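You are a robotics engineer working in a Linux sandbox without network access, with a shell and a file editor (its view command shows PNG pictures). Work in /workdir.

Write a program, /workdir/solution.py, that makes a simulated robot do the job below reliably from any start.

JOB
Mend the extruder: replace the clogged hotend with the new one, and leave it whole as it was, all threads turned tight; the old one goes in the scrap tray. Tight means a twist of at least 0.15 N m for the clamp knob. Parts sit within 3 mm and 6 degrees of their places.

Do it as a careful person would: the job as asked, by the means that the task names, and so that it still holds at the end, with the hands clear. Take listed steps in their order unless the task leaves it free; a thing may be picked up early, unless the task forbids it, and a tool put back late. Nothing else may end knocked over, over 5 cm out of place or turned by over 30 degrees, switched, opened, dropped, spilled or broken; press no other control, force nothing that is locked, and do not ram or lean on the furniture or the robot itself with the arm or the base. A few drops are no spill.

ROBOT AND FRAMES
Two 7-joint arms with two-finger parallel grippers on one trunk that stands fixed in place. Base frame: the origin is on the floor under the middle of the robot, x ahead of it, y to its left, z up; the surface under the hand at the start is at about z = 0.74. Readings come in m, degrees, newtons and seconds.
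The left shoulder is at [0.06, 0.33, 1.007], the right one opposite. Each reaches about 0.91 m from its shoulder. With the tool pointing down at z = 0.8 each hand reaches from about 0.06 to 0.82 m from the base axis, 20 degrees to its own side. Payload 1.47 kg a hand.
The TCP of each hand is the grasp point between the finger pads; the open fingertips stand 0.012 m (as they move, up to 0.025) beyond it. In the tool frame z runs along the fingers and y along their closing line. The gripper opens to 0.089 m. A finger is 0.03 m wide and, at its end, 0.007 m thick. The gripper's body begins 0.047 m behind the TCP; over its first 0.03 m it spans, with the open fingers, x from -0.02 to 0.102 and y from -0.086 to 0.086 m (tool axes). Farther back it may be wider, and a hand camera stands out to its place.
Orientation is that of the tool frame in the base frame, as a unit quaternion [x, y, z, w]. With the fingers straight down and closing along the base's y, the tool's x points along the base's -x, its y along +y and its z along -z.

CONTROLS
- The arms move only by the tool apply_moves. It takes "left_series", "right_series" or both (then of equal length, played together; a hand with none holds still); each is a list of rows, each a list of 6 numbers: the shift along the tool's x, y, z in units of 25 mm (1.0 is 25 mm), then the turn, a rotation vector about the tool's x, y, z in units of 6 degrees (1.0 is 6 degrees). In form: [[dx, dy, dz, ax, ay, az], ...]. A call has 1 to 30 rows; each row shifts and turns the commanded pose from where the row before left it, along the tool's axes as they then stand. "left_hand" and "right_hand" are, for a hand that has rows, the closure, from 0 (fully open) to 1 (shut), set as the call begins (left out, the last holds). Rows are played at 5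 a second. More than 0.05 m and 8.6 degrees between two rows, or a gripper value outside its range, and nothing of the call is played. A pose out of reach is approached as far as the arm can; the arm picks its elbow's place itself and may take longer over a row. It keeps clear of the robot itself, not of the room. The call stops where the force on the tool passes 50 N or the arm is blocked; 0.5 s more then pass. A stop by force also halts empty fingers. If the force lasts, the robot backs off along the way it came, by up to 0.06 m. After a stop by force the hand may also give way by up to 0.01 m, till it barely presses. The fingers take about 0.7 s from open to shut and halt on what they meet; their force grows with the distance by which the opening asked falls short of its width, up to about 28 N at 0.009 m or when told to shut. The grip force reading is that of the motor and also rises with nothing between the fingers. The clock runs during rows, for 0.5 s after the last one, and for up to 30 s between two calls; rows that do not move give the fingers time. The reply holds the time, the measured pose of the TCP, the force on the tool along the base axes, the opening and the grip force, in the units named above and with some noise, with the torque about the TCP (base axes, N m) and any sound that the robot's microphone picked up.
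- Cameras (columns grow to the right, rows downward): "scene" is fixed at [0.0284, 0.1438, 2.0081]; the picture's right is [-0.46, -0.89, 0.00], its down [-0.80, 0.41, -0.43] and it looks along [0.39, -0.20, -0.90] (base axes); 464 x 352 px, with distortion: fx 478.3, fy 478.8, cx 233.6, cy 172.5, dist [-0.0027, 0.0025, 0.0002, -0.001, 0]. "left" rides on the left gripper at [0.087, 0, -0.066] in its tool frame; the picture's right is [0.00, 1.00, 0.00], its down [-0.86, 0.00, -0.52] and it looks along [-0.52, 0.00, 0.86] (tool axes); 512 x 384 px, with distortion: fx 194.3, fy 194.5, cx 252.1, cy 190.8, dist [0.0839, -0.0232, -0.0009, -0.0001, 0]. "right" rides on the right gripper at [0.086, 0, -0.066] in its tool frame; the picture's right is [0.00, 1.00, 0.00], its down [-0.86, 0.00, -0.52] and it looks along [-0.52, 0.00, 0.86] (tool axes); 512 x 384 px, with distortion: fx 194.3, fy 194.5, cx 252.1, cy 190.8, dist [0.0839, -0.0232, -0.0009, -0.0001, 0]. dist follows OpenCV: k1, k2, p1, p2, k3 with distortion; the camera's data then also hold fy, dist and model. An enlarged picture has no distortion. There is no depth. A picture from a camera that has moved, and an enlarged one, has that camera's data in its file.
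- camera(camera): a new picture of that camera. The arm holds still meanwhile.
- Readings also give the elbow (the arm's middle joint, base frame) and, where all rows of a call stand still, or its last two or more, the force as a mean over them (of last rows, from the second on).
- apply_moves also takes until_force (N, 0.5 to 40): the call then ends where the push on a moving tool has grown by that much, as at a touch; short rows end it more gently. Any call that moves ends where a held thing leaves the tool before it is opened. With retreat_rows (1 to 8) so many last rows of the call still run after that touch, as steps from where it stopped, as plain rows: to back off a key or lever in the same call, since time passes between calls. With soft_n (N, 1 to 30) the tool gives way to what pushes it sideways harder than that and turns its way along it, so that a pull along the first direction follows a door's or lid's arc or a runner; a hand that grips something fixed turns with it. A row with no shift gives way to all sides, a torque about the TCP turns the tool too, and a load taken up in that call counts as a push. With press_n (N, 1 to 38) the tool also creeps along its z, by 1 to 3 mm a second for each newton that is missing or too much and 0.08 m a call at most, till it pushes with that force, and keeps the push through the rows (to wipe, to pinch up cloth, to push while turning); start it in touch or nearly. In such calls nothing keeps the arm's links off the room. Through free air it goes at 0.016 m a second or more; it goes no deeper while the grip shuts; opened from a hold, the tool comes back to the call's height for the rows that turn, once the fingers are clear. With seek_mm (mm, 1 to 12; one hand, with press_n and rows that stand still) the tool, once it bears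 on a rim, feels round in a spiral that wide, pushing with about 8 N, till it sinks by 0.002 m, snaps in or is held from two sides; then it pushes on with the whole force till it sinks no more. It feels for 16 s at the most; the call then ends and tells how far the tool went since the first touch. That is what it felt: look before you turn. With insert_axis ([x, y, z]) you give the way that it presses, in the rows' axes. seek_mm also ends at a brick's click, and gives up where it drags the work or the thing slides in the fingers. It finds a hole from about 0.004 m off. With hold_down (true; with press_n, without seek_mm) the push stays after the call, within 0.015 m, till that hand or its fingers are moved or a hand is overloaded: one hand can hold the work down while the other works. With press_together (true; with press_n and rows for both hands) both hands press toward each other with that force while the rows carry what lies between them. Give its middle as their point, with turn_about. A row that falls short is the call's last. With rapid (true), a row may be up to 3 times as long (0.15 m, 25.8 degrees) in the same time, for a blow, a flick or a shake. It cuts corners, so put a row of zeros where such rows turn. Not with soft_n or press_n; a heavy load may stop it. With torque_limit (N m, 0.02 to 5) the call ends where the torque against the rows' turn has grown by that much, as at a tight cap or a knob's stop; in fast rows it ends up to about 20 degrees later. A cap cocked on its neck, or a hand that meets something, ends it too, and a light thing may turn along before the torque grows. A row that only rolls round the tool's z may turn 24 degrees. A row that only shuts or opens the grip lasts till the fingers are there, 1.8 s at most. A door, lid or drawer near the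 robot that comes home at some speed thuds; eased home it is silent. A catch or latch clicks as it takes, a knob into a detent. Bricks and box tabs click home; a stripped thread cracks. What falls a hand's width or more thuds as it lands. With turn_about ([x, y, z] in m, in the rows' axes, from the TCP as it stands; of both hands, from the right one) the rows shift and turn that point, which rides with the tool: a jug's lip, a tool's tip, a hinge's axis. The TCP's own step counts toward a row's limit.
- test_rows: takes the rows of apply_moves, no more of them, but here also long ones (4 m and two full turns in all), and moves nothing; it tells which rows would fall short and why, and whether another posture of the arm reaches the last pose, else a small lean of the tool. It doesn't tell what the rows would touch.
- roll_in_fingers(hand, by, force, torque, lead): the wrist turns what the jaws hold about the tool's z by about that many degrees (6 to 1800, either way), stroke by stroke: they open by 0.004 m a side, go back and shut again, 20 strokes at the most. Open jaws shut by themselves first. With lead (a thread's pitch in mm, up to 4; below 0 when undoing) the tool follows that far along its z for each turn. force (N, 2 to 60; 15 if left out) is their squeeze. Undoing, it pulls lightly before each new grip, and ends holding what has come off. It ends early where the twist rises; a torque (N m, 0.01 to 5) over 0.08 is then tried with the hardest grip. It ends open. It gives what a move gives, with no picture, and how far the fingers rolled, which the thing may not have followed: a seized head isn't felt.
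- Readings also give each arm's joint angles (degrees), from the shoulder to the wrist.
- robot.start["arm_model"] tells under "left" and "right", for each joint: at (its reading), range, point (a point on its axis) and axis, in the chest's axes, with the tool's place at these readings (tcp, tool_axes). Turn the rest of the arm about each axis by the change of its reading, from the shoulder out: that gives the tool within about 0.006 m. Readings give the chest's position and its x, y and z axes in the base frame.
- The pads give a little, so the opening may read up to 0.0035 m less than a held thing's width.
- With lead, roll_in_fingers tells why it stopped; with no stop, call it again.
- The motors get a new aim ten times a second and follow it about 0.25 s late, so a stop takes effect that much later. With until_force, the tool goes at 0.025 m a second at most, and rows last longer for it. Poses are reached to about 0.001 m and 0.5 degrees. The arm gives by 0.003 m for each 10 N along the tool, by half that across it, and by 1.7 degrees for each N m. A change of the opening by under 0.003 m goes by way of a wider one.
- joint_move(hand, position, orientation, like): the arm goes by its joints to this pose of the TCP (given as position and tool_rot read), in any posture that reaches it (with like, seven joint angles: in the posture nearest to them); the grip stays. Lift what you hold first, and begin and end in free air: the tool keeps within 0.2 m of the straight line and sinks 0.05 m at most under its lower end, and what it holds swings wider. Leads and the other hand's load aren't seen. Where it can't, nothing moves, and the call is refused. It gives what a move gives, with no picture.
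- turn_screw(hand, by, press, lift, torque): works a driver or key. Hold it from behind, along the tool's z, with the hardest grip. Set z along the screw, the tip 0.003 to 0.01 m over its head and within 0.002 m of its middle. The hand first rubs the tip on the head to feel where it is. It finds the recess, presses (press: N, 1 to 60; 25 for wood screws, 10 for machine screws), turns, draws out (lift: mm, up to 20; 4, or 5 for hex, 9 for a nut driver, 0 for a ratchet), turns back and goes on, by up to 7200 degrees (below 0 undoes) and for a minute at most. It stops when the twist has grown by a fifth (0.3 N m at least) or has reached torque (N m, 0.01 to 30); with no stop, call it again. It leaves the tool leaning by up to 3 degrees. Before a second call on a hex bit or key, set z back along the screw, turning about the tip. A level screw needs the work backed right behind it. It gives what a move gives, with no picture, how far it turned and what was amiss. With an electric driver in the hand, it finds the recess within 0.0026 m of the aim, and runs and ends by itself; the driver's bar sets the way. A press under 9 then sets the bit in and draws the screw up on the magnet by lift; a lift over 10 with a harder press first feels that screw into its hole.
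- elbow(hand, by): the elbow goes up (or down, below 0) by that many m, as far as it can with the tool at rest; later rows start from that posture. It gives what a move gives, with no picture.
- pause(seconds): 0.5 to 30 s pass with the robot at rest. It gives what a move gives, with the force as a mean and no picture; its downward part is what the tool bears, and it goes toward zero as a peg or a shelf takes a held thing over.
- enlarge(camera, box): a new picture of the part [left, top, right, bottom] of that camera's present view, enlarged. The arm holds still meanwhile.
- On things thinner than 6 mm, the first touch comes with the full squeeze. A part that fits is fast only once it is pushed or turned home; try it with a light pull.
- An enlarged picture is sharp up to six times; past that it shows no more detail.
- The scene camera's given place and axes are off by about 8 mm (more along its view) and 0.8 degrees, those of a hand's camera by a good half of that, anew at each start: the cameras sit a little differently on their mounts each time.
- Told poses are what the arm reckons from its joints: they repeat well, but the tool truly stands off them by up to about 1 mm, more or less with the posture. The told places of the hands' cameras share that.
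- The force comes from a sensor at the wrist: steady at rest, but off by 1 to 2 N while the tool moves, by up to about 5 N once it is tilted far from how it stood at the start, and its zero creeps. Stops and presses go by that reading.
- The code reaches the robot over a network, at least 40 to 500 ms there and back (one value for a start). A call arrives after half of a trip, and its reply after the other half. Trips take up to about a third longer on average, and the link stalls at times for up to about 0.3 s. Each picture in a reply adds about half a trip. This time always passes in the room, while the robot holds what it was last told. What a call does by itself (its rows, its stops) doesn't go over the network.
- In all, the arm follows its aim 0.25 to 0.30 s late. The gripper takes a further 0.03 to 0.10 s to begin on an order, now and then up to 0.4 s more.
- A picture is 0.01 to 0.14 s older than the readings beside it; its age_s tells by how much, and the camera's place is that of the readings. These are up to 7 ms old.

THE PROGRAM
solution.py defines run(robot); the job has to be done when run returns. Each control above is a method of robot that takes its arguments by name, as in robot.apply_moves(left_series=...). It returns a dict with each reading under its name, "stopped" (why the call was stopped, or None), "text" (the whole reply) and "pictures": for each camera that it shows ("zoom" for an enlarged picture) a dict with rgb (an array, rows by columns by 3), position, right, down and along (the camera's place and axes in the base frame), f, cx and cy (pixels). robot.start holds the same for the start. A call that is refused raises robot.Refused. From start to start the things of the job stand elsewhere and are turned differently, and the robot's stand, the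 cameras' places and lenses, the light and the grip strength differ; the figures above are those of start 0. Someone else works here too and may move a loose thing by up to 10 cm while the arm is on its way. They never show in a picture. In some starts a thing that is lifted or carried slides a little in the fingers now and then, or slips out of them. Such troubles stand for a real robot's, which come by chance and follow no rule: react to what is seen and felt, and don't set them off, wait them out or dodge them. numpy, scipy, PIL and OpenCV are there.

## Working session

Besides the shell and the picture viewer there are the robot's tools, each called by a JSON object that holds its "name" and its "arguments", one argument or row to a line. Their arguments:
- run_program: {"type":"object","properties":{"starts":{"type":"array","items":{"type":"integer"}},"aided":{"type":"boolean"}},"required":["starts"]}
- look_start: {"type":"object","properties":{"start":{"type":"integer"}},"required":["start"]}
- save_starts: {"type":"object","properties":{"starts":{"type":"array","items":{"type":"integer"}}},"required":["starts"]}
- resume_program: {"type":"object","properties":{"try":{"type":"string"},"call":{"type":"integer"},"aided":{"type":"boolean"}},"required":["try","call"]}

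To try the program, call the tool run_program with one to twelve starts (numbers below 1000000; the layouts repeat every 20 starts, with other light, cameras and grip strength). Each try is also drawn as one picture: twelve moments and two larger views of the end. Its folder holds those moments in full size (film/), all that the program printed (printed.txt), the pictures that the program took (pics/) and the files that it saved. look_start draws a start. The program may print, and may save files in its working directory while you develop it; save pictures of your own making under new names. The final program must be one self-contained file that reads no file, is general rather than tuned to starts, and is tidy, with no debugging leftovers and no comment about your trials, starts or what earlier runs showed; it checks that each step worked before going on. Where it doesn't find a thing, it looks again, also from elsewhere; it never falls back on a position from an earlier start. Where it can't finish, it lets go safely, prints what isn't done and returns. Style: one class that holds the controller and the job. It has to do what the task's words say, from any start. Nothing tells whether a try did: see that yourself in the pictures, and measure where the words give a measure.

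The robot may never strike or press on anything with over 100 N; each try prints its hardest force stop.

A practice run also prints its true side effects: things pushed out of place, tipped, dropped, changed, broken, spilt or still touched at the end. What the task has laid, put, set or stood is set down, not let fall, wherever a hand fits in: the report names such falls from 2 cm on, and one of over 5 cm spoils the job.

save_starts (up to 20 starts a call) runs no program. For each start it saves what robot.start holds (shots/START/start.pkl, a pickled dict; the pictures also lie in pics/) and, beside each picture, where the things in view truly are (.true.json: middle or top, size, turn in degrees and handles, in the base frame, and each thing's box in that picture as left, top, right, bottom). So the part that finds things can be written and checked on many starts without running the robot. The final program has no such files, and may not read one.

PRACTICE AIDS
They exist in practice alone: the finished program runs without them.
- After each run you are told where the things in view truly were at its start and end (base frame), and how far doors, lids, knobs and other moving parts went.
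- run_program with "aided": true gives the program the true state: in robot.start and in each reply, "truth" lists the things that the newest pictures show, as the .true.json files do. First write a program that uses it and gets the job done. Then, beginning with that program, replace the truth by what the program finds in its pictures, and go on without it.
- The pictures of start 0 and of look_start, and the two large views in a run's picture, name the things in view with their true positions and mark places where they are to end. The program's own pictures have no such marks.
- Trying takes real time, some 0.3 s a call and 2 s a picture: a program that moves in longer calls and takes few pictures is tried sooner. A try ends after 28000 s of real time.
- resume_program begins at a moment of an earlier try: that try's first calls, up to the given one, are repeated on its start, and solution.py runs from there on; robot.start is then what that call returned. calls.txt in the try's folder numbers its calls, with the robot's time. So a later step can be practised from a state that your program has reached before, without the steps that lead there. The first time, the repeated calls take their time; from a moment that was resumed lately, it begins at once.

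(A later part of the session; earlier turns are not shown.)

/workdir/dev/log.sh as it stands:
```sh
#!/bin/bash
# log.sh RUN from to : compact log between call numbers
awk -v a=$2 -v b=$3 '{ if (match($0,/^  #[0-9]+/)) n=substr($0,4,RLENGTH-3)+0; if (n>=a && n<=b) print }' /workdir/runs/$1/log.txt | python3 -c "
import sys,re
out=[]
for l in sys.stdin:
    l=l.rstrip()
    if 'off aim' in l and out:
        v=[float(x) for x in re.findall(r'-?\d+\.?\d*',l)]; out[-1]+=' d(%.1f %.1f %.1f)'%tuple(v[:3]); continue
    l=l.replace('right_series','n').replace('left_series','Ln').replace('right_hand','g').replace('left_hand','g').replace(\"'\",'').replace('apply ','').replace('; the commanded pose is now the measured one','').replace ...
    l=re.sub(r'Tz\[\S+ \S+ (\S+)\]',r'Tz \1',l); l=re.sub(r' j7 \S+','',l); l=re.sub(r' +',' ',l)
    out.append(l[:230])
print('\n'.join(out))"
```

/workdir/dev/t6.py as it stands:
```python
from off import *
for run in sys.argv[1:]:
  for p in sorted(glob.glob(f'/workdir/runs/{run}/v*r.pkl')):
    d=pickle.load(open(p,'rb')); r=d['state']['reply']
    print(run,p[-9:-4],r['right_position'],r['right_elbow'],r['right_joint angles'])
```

{"name": "run_program", "arguments": {
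  "starts": [0,1,2,4,5,6,7,8],
  "aided": true
}}

```text
start 0: the program ran to its end; ended at 634 s after 275 calls; force stops 0; side effects: none; picture: runs/010_start0/film.png
truly, at the start (base frame, m): extruder body middle [0.459, -0.135, 0.761], turned -122.0 degrees; new hotend middle [0.489, -0.011, 0.751], turned 155.0 degrees; hotend clamp middle [0.448, -0.129, 0.765], turned -122.0 degrees; fan shroud middle [0.43, -0.117, 0.766], turned -122.0 degrees; clamp knob middle [0.463, -0.104, 0.787], turned -122.0 degrees; clamp knob middle [0.433, -0.153, 0.787], turned -122.0 degrees; clogged hotend middle [0.425, -0.114, 0.759], turned -122.0 degrees; scrap top [0.525, 0.13, 0.744], turned -90.0 degrees; scrap tray middle [0.525, 0.13, 0.754], turned -90.0 degrees; plug-in relay middle [0.516, 0.275, 0.764], turned -90.0 degrees; leaflet middle [0.78, -0.218, 0.873], turned -87.0 degrees; blade fuse middle [0.516, 0.32, 0.759], turned -90.0 degrees; terminal plug middle [0.564, 0.294, 0.759], turned -90.0 degrees; parts stand middle [0.54, 0.32, 0.748], turned -90.0 degrees; blade fuse middle [0.516, 0.365, 0.759], turned -90.0 degrees
truly, at the end (base frame, m): extruder body middle [0.459, -0.136, 0.761], turned -121.0 degrees; new hotend middle [0.424, -0.115, 0.759], turned -121.0 degrees; hotend clamp middle [0.448, -0.129, 0.765], turned -121.0 degrees; fan shroud middle [0.43, -0.118, 0.766], turned -121.0 degrees; clamp knob middle [0.463, -0.105, 0.787], turned 123.0 degrees; clamp knob middle [0.433, -0.154, 0.787], turned 143.0 degrees; clogged hotend middle [0.522, 0.134, 0.755], turned -156.0 degrees; scrap top [0.525, 0.13, 0.744], turned -90.0 degrees; scrap tray middle [0.525, 0.13, 0.754], turned -90.0 degrees;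 blade fuse middle [0.516, 0.365, 0.759], turned -90.0 degrees; blade fuse middle [0.516, 0.32, 0.759], turned -90.0 degrees; plug-in relay middle [0.516, 0.275, 0.764], turned -90.0 degrees; terminal plug middle [0.564, 0.346, 0.759], turned -90.0 degrees; parts stand middle [0.54, 0.32, 0.748], turned -90.0 degrees; leaflet middle [0.78, -0.218, 0.873], turned -87.0 degrees; terminal plug middle [0.564, 0.294, 0.759], turned -90.0 degrees
The left knob bears a twist of 0.21 N m.
The right knob bears a twist of 0.22 N m.
The extruder is mended, and the old hotend lies in the scrap tray.

start 1: the program ran to its end; ended at 582 s after 270 calls; force stops 0; side effects: none; picture: runs/010_start1/film.png
truly, at the start (base frame, m): extruder body middle [0.633, -0.284, 0.761], turned -160.0 degrees; new hotend middle [0.562, -0.152, 0.751], turned -151.0 degrees; hotend clamp middle [0.629, -0.272, 0.765], turned -160.0 degrees; fan shroud middle [0.622, -0.252, 0.766], turned -160.0 degrees; clamp knob middle [0.656, -0.262, 0.787], turned -160.0 degrees; clamp knob middle [0.602, -0.282, 0.787], turned -160.0 degrees; clogged hotend middle [0.62, -0.246, 0.759], turned -160.0 degrees; scrap top [0.575, 0.03, 0.744], turned -90.0 degrees; scrap tray middle [0.575, 0.03, 0.754], turned -90.0 degrees; plug-in relay middle [0.566, 0.175, 0.764], turned -90.0 degrees; blade fuse middle [0.566, 0.22, 0.759], turned -90.0 degrees; terminal plug middle [0.614, 0.194, 0.759], turned -90.0 degrees; parts stand middle [0.59, 0.22, 0.748], turned -90.0 degrees; blade fuse middle [0.566, 0.265, 0.759], turned -90.0 degrees; terminal plug middle [0.614, 0.246, 0.759], turned -90.0 degrees
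truly, at the end (base frame, m): extruder body middle [0.632, -0.284, 0.761], turned -160.0 degrees; new hotend middle [0.619, -0.246, 0.759], turned -160.0 degrees; hotend clamp middle [0.628, -0.271, 0.765], turned -159.0 degrees; fan shroud middle [0.62, -0.251, 0.766], turned -159.0 degrees; clamp knob middle [0.655, -0.262, 0.787], turned -33.0 degrees; clamp knob middle [0.6, -0.282, 0.787], turned 21.0 degrees; clogged hotend middle [0.573, 0.038, 0.755], turned -155.0 degrees; scrap top [0.575, 0.03, 0.744], turned -90.0 degrees; leaflet middle [0.887, -0.151, 0.873], turned -84.0 degrees; scrap tray middle [0.575, 0.03, 0.754], turned -90.0 degrees; blade fuse middle [0.566, 0.265, 0.759], turned -90.0 degrees; blade fuse middle [0.566, 0.22, 0.759], turned -90.0 degrees; terminal plug middle [0.614, 0.246, 0.759], turned -90.0 degrees; plug-in relay middle [0.566, 0.175, 0.764], turned -90.0 degrees; parts stand middle [0.59, 0.22, 0.748], turned -90.0 degrees
The left knob bears a twist of 0.21 N m.
The right knob bears a twist of 0.22 N m.
The extruder is mended, and the old hotend lies in the scrap tray.

start 2: the program ran to its end; ended at 624 s after 268 calls; force stops 0; side effects: none; picture: runs/010_start2/film.png
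truly, at the start (base frame, m): extruder body middle [0.657, -0.17, 0.761], turned -97.0 degrees; new hotend middle [0.633, -0.023, 0.751], turned 54.0 degrees; hotend clamp middle [0.644, -0.169, 0.765], turned -97.0 degrees; fan shroud middle [0.623, -0.166, 0.766], turned -97.0 degrees; clamp knob middle [0.648, -0.14, 0.787], turned -97.0 degrees; clamp knob middle [0.641, -0.197, 0.787], turned -97.0 degrees; clogged hotend middle [0.617, -0.165, 0.759], turned -97.0 degrees; scrap top [0.575, 0.13, 0.744], turned -90.0 degrees; scrap tray middle [0.575, 0.13, 0.754], turned -90.0 degrees; plug-in relay middle [0.566, 0.275, 0.764], turned -90.0 degrees; blade fuse middle [0.566, 0.32, 0.759], turned -90.0 degrees; terminal plug middle [0.614, 0.294, 0.759], turned -90.0 degrees; parts stand middle [0.59, 0.32, 0.748], turned -90.0 degrees; blade fuse middle [0.566, 0.365, 0.759], turned -90.0 degrees; terminal plug middle [0.614, 0.346, 0.759], turned -90.0 degrees; thumb nut middle [0.711, 0.29, 0.751], turned 90.0 degrees
truly, at the end (base frame, m): extruder body middle [0.656, -0.17, 0.761], turned -97.0 degrees; new hotend middle [0.617, -0.164, 0.759], turned -97.0 degrees; hotend clamp middle [0.645, -0.168, 0.765], turned -97.0 degrees; fan shroud middle [0.623, -0.166, 0.766], turned -97.0 degrees; clamp knob middle [0.648, -0.139, 0.787], turned 135.0 degrees; clamp knob middle [0.64, -0.197, 0.787], turned -169.0 degrees; clogged hotend middle [0.575, 0.123, 0.755], turned -48.0 degrees; scrap top [0.575, 0.13, 0.744], turned -90.0 degrees; leaflet middle [0.877, -0.053, 0.873], turned -77.0 degrees; scrap tray middle [0.575, 0.13, 0.754], turned -90.0 degrees; blade fuse middle [0.566, 0.365, 0.759], turned -90.0 degrees; blade fuse middle [0.566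, 0.32, 0.759], turned -90.0 degrees; plug-in relay middle [0.566, 0.275, 0.764], turned -90.0 degrees; terminal plug middle [0.614, 0.346, 0.759], turned -90.0 degrees; parts stand middle [0.59, 0.32, 0.748], turned -90.0 degrees; terminal plug middle [0.614, 0.294, 0.759], turned -90.0 degrees
The left knob bears a twist of 0.23 N m.
The right knob bears a twist of 0.21 N m.
The extruder is mended, and the old hotend lies in the scrap tray.

start 4: the program ran to its end; ended at 322 s after 198 calls; force stops 0; side effects: none; picture: runs/010_start4/film.png
truly, at the start (base frame, m): extruder body middle [0.628, -0.088, 0.761], turned -19.0 degrees; new hotend middle [0.415, -0.01, 0.751], turned 65.0 degrees; hotend clamp middle [0.624, -0.1, 0.765], turned -19.0 degrees; fan shroud middle [0.617, -0.12, 0.766], turned -19.0 degrees; clamp knob middle [0.596, -0.09, 0.787], turned -19.0 degrees; clamp knob middle [0.651, -0.109, 0.787], turned -19.0 degrees; clogged hotend middle [0.615, -0.126, 0.759], turned -19.0 degrees; scrap top [0.525, 0.18, 0.744], turned -90.0 degrees; scrap tray middle [0.525, 0.18, 0.754], turned -90.0 degrees; plug-in relay middle [0.516, 0.325, 0.764], turned -90.0 degrees; terminal plug middle [0.564, 0.344, 0.759], turned -90.0 degrees; blade fuse middle [0.516, 0.37, 0.759], turned -90.0 degrees; parts stand middle [0.54, 0.37, 0.748], turned -90.0 degrees; terminal plug middle [0.564, 0.396, 0.759], turned -90.0 degrees; blade fuse middle [0.516, 0.415, 0.759], turned -90.0 degrees; thumb nut middle [0.661, 0.34, 0.751], turned 90.0 degrees
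truly, at the end (base frame, m): extruder body middle [0.629, -0.086, 0.761], turned -18.0 degrees; new hotend middle [0.415, -0.01, 0.751], turned 65.0 degrees; hotend clamp middle [0.625, -0.098, 0.765], turned -18.0 degrees; fan shroud middle [0.618, -0.119, 0.766], turned -18.0 degrees; clamp knob middle [0.515, -0.065, 0.751], turned 123.0 degrees; clamp knob middle [0.653, -0.107, 0.787], turned -18.0 degrees; clogged hotend middle [0.616, -0.124, 0.759], turned -18.0 degrees; scrap top [0.525, 0.18, 0.744], turned -90.0 degrees; blade fuse middle [0.516, 0.415, 0.759], turned -90.0 degrees; blade fuse middle [0.516, 0.37, 0.759], turned -90.0 degrees; plug-in relay middle [0.516, 0.325, 0.764], turned -90.0 degrees; terminal plug middle [0.564, 0.396, 0.759], turned -90.0 degrees; parts stand middle [0.54, 0.37, 0.748], turned -90.0 degrees; terminal plug middle [0.564, 0.344, 0.759], turned -90.0 degrees; leaflet middle [0.86, -0.064, 0.873], turned -90.0 degrees; scrap tray middle [0.525, 0.18, 0.754], turned -90.0 degrees
Stopped: the right knob was not to be seen.
Not done: the right knob has not been taken off.
Not done: the shroud has not been taken off.
Not done: the clamp has not been taken off.
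Not done: the old hotend has not been put in the scrap tray.
Not done: the new hotend has not been fitted.
Not done: the clamp has not been fitted.
Not done: the shroud has not been fitted.
Not done: the left knob has not been fitted.
Not done: the right knob has not been fitted.

start 5: the program ran to its end; ended at 717 s after 273 calls; force stops 0; side effects: none; picture: runs/010_start5/film.png
truly, at the start (base frame, m): extruder body middle [0.531, -0.161, 0.761], turned -127.0 degrees; new hotend middle [0.576, 0.057, 0.751], turned -29.0 degrees; hotend clamp middle [0.522, -0.154, 0.765], turned -127.0 degrees; fan shroud middle [0.504, -0.141, 0.766], turned -127.0 degrees; clamp knob middle [0.539, -0.131, 0.787], turned -127.0 degrees; clamp knob middle [0.504, -0.177, 0.787], turned -127.0 degrees; clogged hotend middle [0.5, -0.137, 0.759], turned -127.0 degrees; scrap top [0.525, 0.18, 0.744], turned -90.0 degrees; scrap tray middle [0.525, 0.18, 0.754], turned -90.0 degrees; plug-in relay middle [0.516, 0.325, 0.764], turned -90.0 degrees; terminal plug middle [0.564, 0.344, 0.759], turned -90.0 degrees; blade fuse middle [0.516, 0.37, 0.759], turned -90.0 degrees; parts stand middle [0.54, 0.37, 0.748], turned -90.0 degrees; terminal plug middle [0.564, 0.396, 0.759], turned -90.0 degrees; thumb nut middle [0.661, 0.34, 0.751], turned 90.0 degrees; blade fuse middle [0.516, 0.415, 0.759], turned -90.0 degrees
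truly, at the end (base frame, m): extruder body middle [0.531, -0.162, 0.761], turned -128.0 degrees; new hotend middle [0.5, -0.137, 0.759], turned -128.0 degrees; hotend clamp middle [0.522, -0.154, 0.765], turned -128.0 degrees; fan shroud middle [0.505, -0.141, 0.766], turned -127.0 degrees; clamp knob middle [0.539, -0.132, 0.787], turned 148.0 degrees; clamp knob middle [0.503, -0.177, 0.787], turned 174.0 degrees; clogged hotend middle [0.525, 0.173, 0.755], turned -48.0 degrees; scrap top [0.525, 0.18, 0.744], turned -90.0 degrees; leaflet middle [0.821, -0.119, 0.873], turned -103.0 degrees; blade fuse middle [0.516, 0.415, 0.759], turned -90.0 degrees; blade fuse middle [0.516, 0.37, 0.759], turned -90.0 degrees; plug-in relay middle [0.516, 0.325, 0.764], turned -90.0 degrees; scrap tray middle [0.525, 0.18, 0.754], turned -90.0 degrees; terminal plug middle [0.564, 0.396, 0.759], turned -90.0 degrees; parts stand middle [0.54, 0.37, 0.748], turned -90.0 degrees; terminal plug middle [0.564, 0.344, 0.759], turned -90.0 degrees
The left knob bears a twist of 0.21 N m.
The right knob bears a twist of 0.20 N m.
The extruder is mended, and the old hotend lies in the scrap tray.

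start 6: the program ran to its end; ended at 601 s after 297 calls; force stops 0; side effects: none; picture: runs/010_start6/film.png
truly, at the start (base frame, m): extruder body middle [0.469, -0.126, 0.761], turned -93.0 degrees; new hotend middle [0.48, 0.109, 0.751], turned 91.0 degrees; hotend clamp middle [0.457, -0.125, 0.765], turned -93.0 degrees; fan shroud middle [0.435, -0.124, 0.766], turned -93.0 degrees; clamp knob middle [0.458, -0.096, 0.787], turned -93.0 degrees; clamp knob middle [0.456, -0.154, 0.787], turned -93.0 degrees; clogged hotend middle [0.43, -0.124, 0.759], turned -93.0 degrees; scrap top [0.607, 0.03, 0.744], turned 91.0 degrees; scrap tray middle [0.607, 0.03, 0.754], turned 91.0 degrees; plug-in relay middle [0.516, 0.325, 0.764], turned -90.0 degrees
truly, at the end (base frame, m): extruder body middle [0.469, -0.126, 0.761], turned -92.0 degrees; new hotend middle [0.429, -0.125, 0.759], turned -92.0 degrees; hotend clamp middle [0.456, -0.126, 0.765], turned -93.0 degrees; fan shroud middle [0.435, -0.125, 0.766], turned -93.0 degrees; clamp knob middle [0.457, -0.097, 0.787], turned 156.0 degrees; clamp knob middle [0.455, -0.155, 0.787], turned -161.0 degrees; clogged hotend middle [0.604, 0.031, 0.755], turned -88.0 degrees; scrap top [0.607, 0.03, 0.744], turned 91.0 degrees; scrap tray middle [0.607, 0.03, 0.754], turned 91.0 degrees; blade fuse middle [0.516, 0.415, 0.759], turned -90.0 degrees; blade fuse middle [0.516, 0.37, 0.759], turned -90.0 degrees; plug-in relay middle [0.516, 0.325, 0.764], turned -90.0 degrees; terminal plug middle [0.564, 0.396, 0.759], turned -90.0 degrees; parts stand middle [0.54, 0.37, 0.748], turned -90.0 degrees; terminal plug middle [0.564, 0.344, 0.759], turned -90.0 degrees; leaflet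 middle [0.812, -0.075, 0.873], turned -94.0 degrees
The left knob bears a twist of 0.22 N m.
The right knob bears a twist of 0.20 N m.
The extruder is mended, and the old hotend lies in the scrap tray.

start 7: the program ran to its end; ended at 362 s after 137 calls; force stops 0; side effects: none; picture: runs/010_start7/film.png
truly, at the start (base frame, m): extruder body middle [0.623, -0.154, 0.761], turned -27.0 degrees; new hotend middle [0.666, 0.0, 0.751], turned 166.0 degrees; hotend clamp middle [0.618, -0.166, 0.765], turned -27.0 degrees; fan shroud middle [0.608, -0.185, 0.766], turned -27.0 degrees; clamp knob middle [0.592, -0.153, 0.787], turned -27.0 degrees; clamp knob middle [0.644, -0.179, 0.787], turned -27.0 degrees; clogged hotend middle [0.605, -0.19, 0.759], turned -27.0 degrees; scrap top [0.575, 0.18, 0.744], turned -90.0 degrees; scrap tray middle [0.575, 0.18, 0.754], turned -90.0 degrees; plug-in relay middle [0.566, 0.325, 0.764], turned -90.0 degrees; blade fuse middle [0.566, 0.37, 0.759], turned -90.0 degrees
truly, at the end (base frame, m): extruder body middle [0.622, -0.155, 0.761], turned -22.0 degrees; new hotend middle [0.606, -0.19, 0.763], turned -42.0 degrees; hotend clamp middle [0.54, -0.04, 0.746], turned -7.0 degrees; fan shroud middle [0.516, -0.265, 0.758], turned -22.0 degrees; clamp knob middle [0.51, -0.125, 0.751], turned 116.0 degrees; clamp knob middle [0.615, -0.285, 0.751], turned 104.0 degrees; clogged hotend middle [0.579, 0.18, 0.755], turned -22.0 degrees; scrap top [0.575, 0.18, 0.744], turned -90.0 degrees; leaflet middle [0.811, -0.038, 0.873], turned -90.0 degrees; blade fuse middle [0.566, 0.415, 0.759], turned -90.0 degrees; blade fuse middle [0.566, 0.37, 0.759], turned -90.0 degrees; plug-in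 relay middle [0.566, 0.325, 0.764], turned -90.0 degrees; scrap tray middle [0.575, 0.18, 0.754], turned -90.0 degrees; terminal plug middle [0.614, 0.396, 0.759], turned -90.0 degrees; parts stand middle [0.59, 0.37, 0.748], turned -90.0 degrees; terminal plug middle [0.614, 0.344, 0.759], turned -90.0 degrees
Stopped: the right arm did not get where it had to go (stopped in row 14 (right hand): the arm was blocked (forearm on something outside); the commanded pose is now the measured one).
Not done: the new hotend has not been fitted.
Not done: the clamp has not been fitted.
Not done: the shroud has not been fitted.
Not done: the left knob has not been fitted.
Not done: the right knob has not been fitted.
The new hotend could not be set aside: the right arm did not get where it had to go (stopped in row 4 (right hand): the arm was blocked (forearm on something outside); the commanded pose is now the measured one).

start 8: the program ran to its end; ended at 681 s after 280 calls; force stops 0; side effects: none; picture: runs/010_start8/film.png
truly, at the start (base frame, m): extruder body middle [0.684, -0.086, 0.761], turned -109.0 degrees; new hotend middle [0.555, -0.057, 0.751], turned 130.0 degrees; hotend clamp middle [0.672, -0.082, 0.765], turned -109.0 degrees; fan shroud middle [0.652, -0.075, 0.766], turned -109.0 degrees; clamp knob middle [0.682, -0.054, 0.787], turned -109.0 degrees; clamp knob middle [0.663, -0.109, 0.787], turned -109.0 degrees; clogged hotend middle [0.647, -0.073, 0.759], turned -109.0 degrees; scrap top [0.622, 0.107, 0.744], turned 131.0 degrees; plug-in relay middle [0.566, 0.275, 0.764], turned -90.0 degrees; blade fuse middle [0.566, 0.32, 0.759], turned -90.0 degrees; terminal plug middle [0.614, 0.294, 0.759], turned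 -90.0 degrees; blade fuse middle [0.566, 0.365, 0.759], turned -90.0 degrees; parts stand middle [0.59, 0.32, 0.748], turned -90.0 degrees; terminal plug middle [0.614, 0.346, 0.759], turned -90.0 degrees; scrap tray middle [0.622, 0.107, 0.754], turned 131.0 degrees; thumb nut middle [0.711, 0.29, 0.751], turned 90.0 degrees
truly, at the end (base frame, m): extruder body middle [0.685, -0.086, 0.761], turned -109.0 degrees; new hotend middle [0.647, -0.072, 0.759], turned -109.0 degrees; hotend clamp middle [0.673, -0.082, 0.765], turned -109.0 degrees; fan shroud middle [0.653, -0.075, 0.766], turned -109.0 degrees; clamp knob middle [0.683, -0.054, 0.787], turned 144.0 degrees; clamp knob middle [0.663, -0.109, 0.787], turned -177.0 degrees; clogged hotend middle [0.626, 0.105, 0.755], turned -72.0 degrees; scrap top [0.622, 0.107, 0.744], turned 131.0 degrees; scrap tray middle [0.622, 0.107, 0.754], turned 131.0 degrees; leaflet middle [0.883, -0.066, 0.873], turned -83.0 degrees; blade fuse middle [0.566, 0.365, 0.759], turned -90.0 degrees; blade fuse middle [0.566, 0.32, 0.759], turned -90.0 degrees; plug-in relay middle [0.566, 0.275, 0.764], turned -90.0 degrees; terminal plug middle [0.614, 0.294, 0.759], turned -90.0 degrees; thumb nut middle [0.711, 0.29, 0.751], turned 90.0 degrees; terminal plug middle [0.614, 0.346, 0.759], turned -90.0 degrees
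The left knob bears a twist of 0.21 N m.
The right knob bears a twist of 0.21 N m.
The extruder is mended, and the old hotend lies in the scrap tray.
```

```bash
cd /workdir; mkdir -p keep; cat dev/p1_model.py dev/p2_vision.py dev/p3_motion.py dev/p4_job.py > keep/v010.py; dev/log.sh 010_start4 46 62; echo ......; dev/log.sh 010_start7 122 137
```

```text
 #46 t122 {n: 8} p[514.4 -64.9 807.5] ely -0.21 F[0.2 -0.5 0.0] Tz 0.0 gap22.3/28.0 d(-0.6 0.0 0.6)
 fit(0.0s) left knob #47: edge 0.59 cover 0.70 [514.6 -64.9 739.0 | 146.9 -0.2 0.0]
 fit(0.0s) left knob #47: edge 0.82 cover 0.71 [511.6 -62.8 738.8 | 146.9 -5.8 0.1]
> lower right (after call 47)
 #48 t125 {uf: 2.5 n: 12} p[512.1 -62.9 773.1] ely -0.20 F[0.2 -0.1 0.4] Tz 0.01 gap22.3/28.0 STOP row 11 : the force on the tool changed by as much as was asked; the commanded pose now lies on the rows line as far along as the to d(0.2 0.5 6.4)
< lower 0.00040535748496828283
 #49 t126 {g: 0.606 n: 1} p[512.0 -62.9 773.1] ely -0.20 F[0.3 -0.7 0.4] Tz 0.01 gap35.3/0.0 mean[0.14 -0.37 0.45] d(-0.1 0.0 0.2)
> come_to left knob aside (after call 49)
 #50 t128 {g: 0.606 n: 7} p[515.1 -63.9 838.2] ely -0.23 F[0.2 -0.5 0.4] Tz 0.0 gap35.3/0.0 d(0.0 0.6 0.2)
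> see right left knob (after call 50)
 fit(0.0s) left knob #51: edge 0.83 cover 0.92 [515.6 -64.5 703.9 | 146.6 -0.0 0.0]
< see True
> is_at left knob aside (after call 51)
< is_at True
> bring right knob aside (after call 51)
> come_to right knob aside (after call 51)
 #52 t133 {g: 0.606 rapid: True n: 21} p[651.5 -110.4 838.2] ely -0.12 F[0.1 -0.3 0.1] Tz -0.01 gap35.3/0.0 d(-0.4 -0.5 0.2)
> see right right knob (after call 52)
 fit(0.1s) body #53: edge 0.70 cover 0.77 [625.1 -98.1 739.7 | 71.9 -0.0 0.2]
 fit(0.0s) right knob #53: edge 0.90 cover 0.30 [652.8 -107.5 740.4 | 71.9 0.4 0.2]
> find right right knob (after call 53)
> spot right right knob (after call 53)
 search(0.2s) right knob #55: none
< spot False
 #56 t136 {rapid: True n: 4} p[653.1 -107.1 899.6] ely -0.14 F[0.0 -0.3 0.5] Tz 0.0 gap35.3/0.0 d(0.3 0.1 -0.4)
> spot right right knob (after call 56)
 search(0.2s) right knob #58: none
< spot False
 #59 t139 {rapid: True n: 10} p[653.2 -107.7 900.0] ely -0.18 F[0.0 -0.5 0.4] Tz -0.01 gap35.3/0.0 d(0.4 -0.6 0.0)
> spot right right knob (after call 59)
< spot False
 #61 t142 {n: 10} p[652.6 -107.4 899.5] ely -0.21 F[-0.3 -0.3 0.1] Tz -0.01 gap35.3/0.0 d(-0.2 -0.2 -0.5)
> spot right right knob (after call 61)
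 search(0.2s) right knob #63: none
< spot False
......
 #122 t328 {uf: 2.5 Ln: 12} p[579.1 179.1 777.0] ely 0.28 F[0.0 0.2 0.0] Tz 0.0 gap22.1/28.0 STOP row 11 (left hand): the force on the tool changed by as much as was asked; the commanded pose now lies on the rows line as far along d(-0.4 -0.7 5.8)
< lower -0.0001990746810536237
 #123 t329 {g: 0.595 Ln: 1} p[579.0 179.2 776.9] ely 0.28 F[-0.1 0.2 -0.4] Tz 0.01 gap36.0/0.0 mean[-0.07 0.06 -0.35] d(-0.1 0.1 -0.1)
> come_to old hotend tray (after call 123)
 #124 t332 {g: 0.459 Ln: 7} p[580.4 180.4 838.0] ely 0.29 F[0.0 0.1 -0.5] Tz 0.0 gap47.9/0.0 d(0.7 0.0 0.0)
> see left old hotend (after call 124)
 fit(0.1s) old hotend #125: edge 0.93 cover 0.61 [589.9 204.5 729.8 | 68.0 0.0 0.2]
< see True
> is_at old hotend tray (after call 125)
< is_at True
> bring new hotend seat (after call 125)
> come_to new hotend seat (after call 125)
 #126 t336 {Ln: 15} p[349.3 420.7 1049.6] ely 0.35 F[0.0 0.0 -0.3] Tz 0.01 gap47.9/0.0 d(-0.7 0.7 -0.4)
 #127 t341 {g: 0.595 n: 18} p[663.4 -0.5 839.6] ely -0.23 F[-0.7 0.3 0.4] Tz 0.01 gap36.0/0.0 d(-0.2 1.5 1.6)
> see right new hotend (after call 127)
 fit(0.1s) new hotend #128: edge 0.85 cover 0.91 [658.2 -27.3 731.8 | -104.4 -0.0 -0.0]
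< see True
> is_at new hotend seat (after call 128)
< is_at False
> pick right new hotend (after call 128)
> lower right (after call 128)
 #129 t346 {uf: 4 n: 15} p[664.9 -2.4 772.9] ely -0.23 F[-0.2 0.2 0.0] Tz 0.01 gap36.0/0.0 d(0.3 0.2 0.5)
< lower 0.0005363756653548046
 #130 t347 {g: 0.887 n: 1} p[664.5 -2.7 772.4] ely -0.23 F[-0.5 0.6 0.0] Tz 0.0 gap22.1/28.0 mean[-0.4 0.5 0.15] d(-0.1 -0.1 0.0)
 #131 t350 {uf: 12 n: 7} p[664.5 -2.8 806.5] ely -0.23 F[-0.3 0.2 -0.6] Tz 0.0 gap22.1/28.0 d(-0.1 -0.2 0.0)
> put right new hotend seat (after call 131)
> seat right new hotend (after call 131)
 #132 t353 {rapid: True n: 16} p[611.9 -170.6 821.1] ely -0.39 F[-0.4 0.1 -0.3] Tz 0.01 gap22.1/28.0 STOP row 14 : the arm was blocked (forearm on something outside) d(5.0 20.1 -0.2)
Stopped: the right arm did not get where it had to go (row 14 : the arm was blocked (forearm on something outside)).
Not done: the new hotend has not been fitted.
Not done: the clamp has not been fitted.
Not done: the shroud has not been fitted.
Not done: the left knob has not been fitted.
Not done: the right knob has not been fitted.
> set_aside right new hotend right (after call 132)
 #133 t355 {n: 14} p[603.0 -166.1 821.5] ely -0.39 F[-0.1 0.1 -0.4] Tz 0.01 gap22.1/28.0 STOP row 4 : the arm was blocked (forearm on something outside) d(158.8 9.7 15.1)
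The new hotend could not be set aside: the right arm did not get where it had to go (row 4 : the arm was blocked (forearm on something outside)).
> lower right (after call 133)
 #134 t357 {uf: 3 n: 11} p[603.7 -167.1 808.3] ely -0.39 F[-0.1 -0.5 1.1] Tz 0.01 gap22.1/28.0 STOP row 5 : the force on the tool changed by as much as was asked; the commanded pose now lies on the rows line as far along as the to d(0.7 -1.0 35.6)
 #135 t358 {uf: 3 n: 8} p[603.5 -167.0 808.2] ely -0.39 F[-0.8 0.6 1.1] Tz 0.01 gap22.1/28.0 STOP row 2 : the force on the tool changed by as much as was asked; the commanded pose now lies on the rows line as far along as the tool d(0.5 -0.9 35.5)
< lower 0.03547530788506048
 #136 t360 {g: 0.595 n: 1} p[602.6 -166.5 808.4] ely -0.38 F[-0.3 0.2 0.6] Tz 0.01 gap36.0/0.0 mean[-0.32 0.3 0.48] d(-0.9 0.5 0.8)
 #137 t362 {n: 5} p[602.3 -166.6 901.0] ely -0.38 F[-0.2 0.6 0.1] Tz 0.01 gap36.0/0.0 d(-1.2 0.4 1.0)
```

```bash
cd /workdir/dev; python3 t6.py 010_start7 | cut -c12- | tail -n +5; cat mont.py; python3 - <<'EOF'
import cv2
a=cv2.imread('/workdir/runs/010_start4/o053.jpg'); b=cv2.imread('/workdir/runs/010_start4/o058.jpg')
import numpy as np
cv2.imwrite('/workdir/dev/tmp.png',np.hstack([cv2.resize(a,(640,480)),cv2.resize(b,(640,480))]))
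EOF
```

```text
v012r [0.6162, -0.1552, 0.8597] [0.199, -0.136, 1.1848] [65.8, 48.3, -64.7, 94.7, 46.7, 68.0, 132.0]
v014r [0.6102, -0.1363, 0.8383] [0.2059, -0.1638, 1.2059] [59.2, 40.9, -49.7, 96.9, 35.9, 59.2, 49.8]
v015r [0.6102, -0.1363, 0.8383] [0.2059, -0.1638, 1.2059] [59.2, 40.9, -49.7, 96.9, 35.9, 59.2, 49.8]
v017r [0.6365, -0.1425, 0.8379] [0.2369, -0.202, 1.21] [43.1, 38.2, -31.8, 91.1, 22.7, 57.2, -33.1]
v018r [0.6365, -0.1425, 0.8379] [0.2369, -0.202, 1.21] [43.1, 38.2, -31.8, 91.1, 22.7, 57.2, -33.1]
v020r [0.6291, -0.1647, 0.86] [0.235, -0.248, 1.233] [29.6, 30.6, -16.2, 94.4, 9.7, 56.4, -116.9]
v021r [0.6291, -0.1647, 0.86] [0.235, -0.248, 1.233] [29.6, 30.6, -16.2, 94.4, 9.7, 56.4, -116.9]
v023r [0.5914, -0.1523, 0.8381] [0.183, -0.1379, 1.1979] [69.0, 44.7, -62.3, 102.4, 45.0, 61.7, 122.0]
v047r [0.5096, -0.1246, 0.8061] [0.1822, -0.256, 1.2682] [35.0, 18.5, -10.6, 122.4, 4.8, 39.4, -120.3]
v051r [0.51, -0.1251, 0.838] [0.168, -0.2679, 1.277] [34.0, 14.6, -9.8, 121.7, 3.6, 43.6, -119.6]
v053r [0.6432, -0.1787, 0.8382] [0.232, -0.161, 1.1822] [54.8, 47.7, -54.4, 90.2, 41.7, 64.6, 137.4]
v077r [0.615, -0.2851, 0.8069] [0.2419, -0.306, 1.2409] [8.7, 28.0, -4.4, 107.2, 2.9, 44.8, -120.1]
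v081r [0.6147, -0.2848, 0.838] [0.2299, -0.3101, 1.2511] [8.0, 24.9, -3.7, 106.1, 2.0, 48.9, -119.5]
v083r [0.6047, -0.1915, 0.8383] [0.225, -0.2689, 1.2469] [23.2, 26.1, -10.1, 104.7, 5.9, 49.6, -54.3]
v088r [0.5125, -0.2717, 0.8132] [0.168, -0.302, 1.2832] [20.7, 12.1, -13.2, 130.2, 3.5, 38.8, -62.8]
v092r [0.5126, -0.2715, 0.8376] [0.1532, -0.308, 1.2889] [20.0, 8.7, -12.8, 129.8, 2.8, 41.8, -62.6]
v094r [0.6161, -0.1674, 0.839] [0.2359, -0.2621, 1.2381] [23.3, 29.1, -8.2, 99.5, 5.1, 51.8, -54.4]
v099r [0.5404, -0.0403, 0.7931] [0.2221, -0.224, 1.233] [34.0, 30.3, -3.2, 105.9, 2.2, 44.1, -53.2]
v103r [0.5402, -0.0405, 0.8382] [0.207, -0.2359, 1.248] [33.4, 25.8, -2.5, 104.6, 1.3, 49.9, -52.6]
v105r [0.6074, -0.1907, 0.8374] [0.2288, -0.2732, 1.2461] [21.0, 26.6, -7.6, 103.7, 4.6, 49.9, -57.0]
v110r [0.4452, -0.1753, 0.8056] [0.1361, -0.2931, 1.292] [32.7, 6.4, -10.8, 139.5, 2.5, 34.6, -17.8]
v128r [0.6634, -0.0005, 0.8396] [0.3071, -0.228, 1.1389] [18.9, 54.0, 18.0, 59.1, -15.7, 69.0, 139.7]
import sys,cv2,numpy as np
def mont(files,out,cols=3,scale=1):
    ims=[cv2.imread(f) if isinstance(f,str) else f for f in files]
    H=max(i.shape[0] for i in ims);W=max(i.shape[1] for i in ims)
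    ims=[cv2.copyMakeBorder(i,0,H-i.shape[0],0,W-i.shape[1],cv2.BORDER_CONSTANT) for i in ims]
    while len(ims)%cols: ims.append(ims[0]*0)
    m=np.vstack([np.hstack(ims[i:i+cols]) for i in range(0,len(ims),cols)])
    if scale!=1: m=cv2.resize(m,None,fx=scale,fy=scale,interpolation=cv2.INTER_CUBIC if scale>1 else cv2.INTER_AREA)
    cv2.imwrite(out,m)
if __name__=='__main__':
    d=sys.argv[1]; mont([f'{d}/{n}.png' for n in sys.argv[4:]],'/workdir/pics/v.png',int(sys.argv[2]),float(sys.argv[3]))
```

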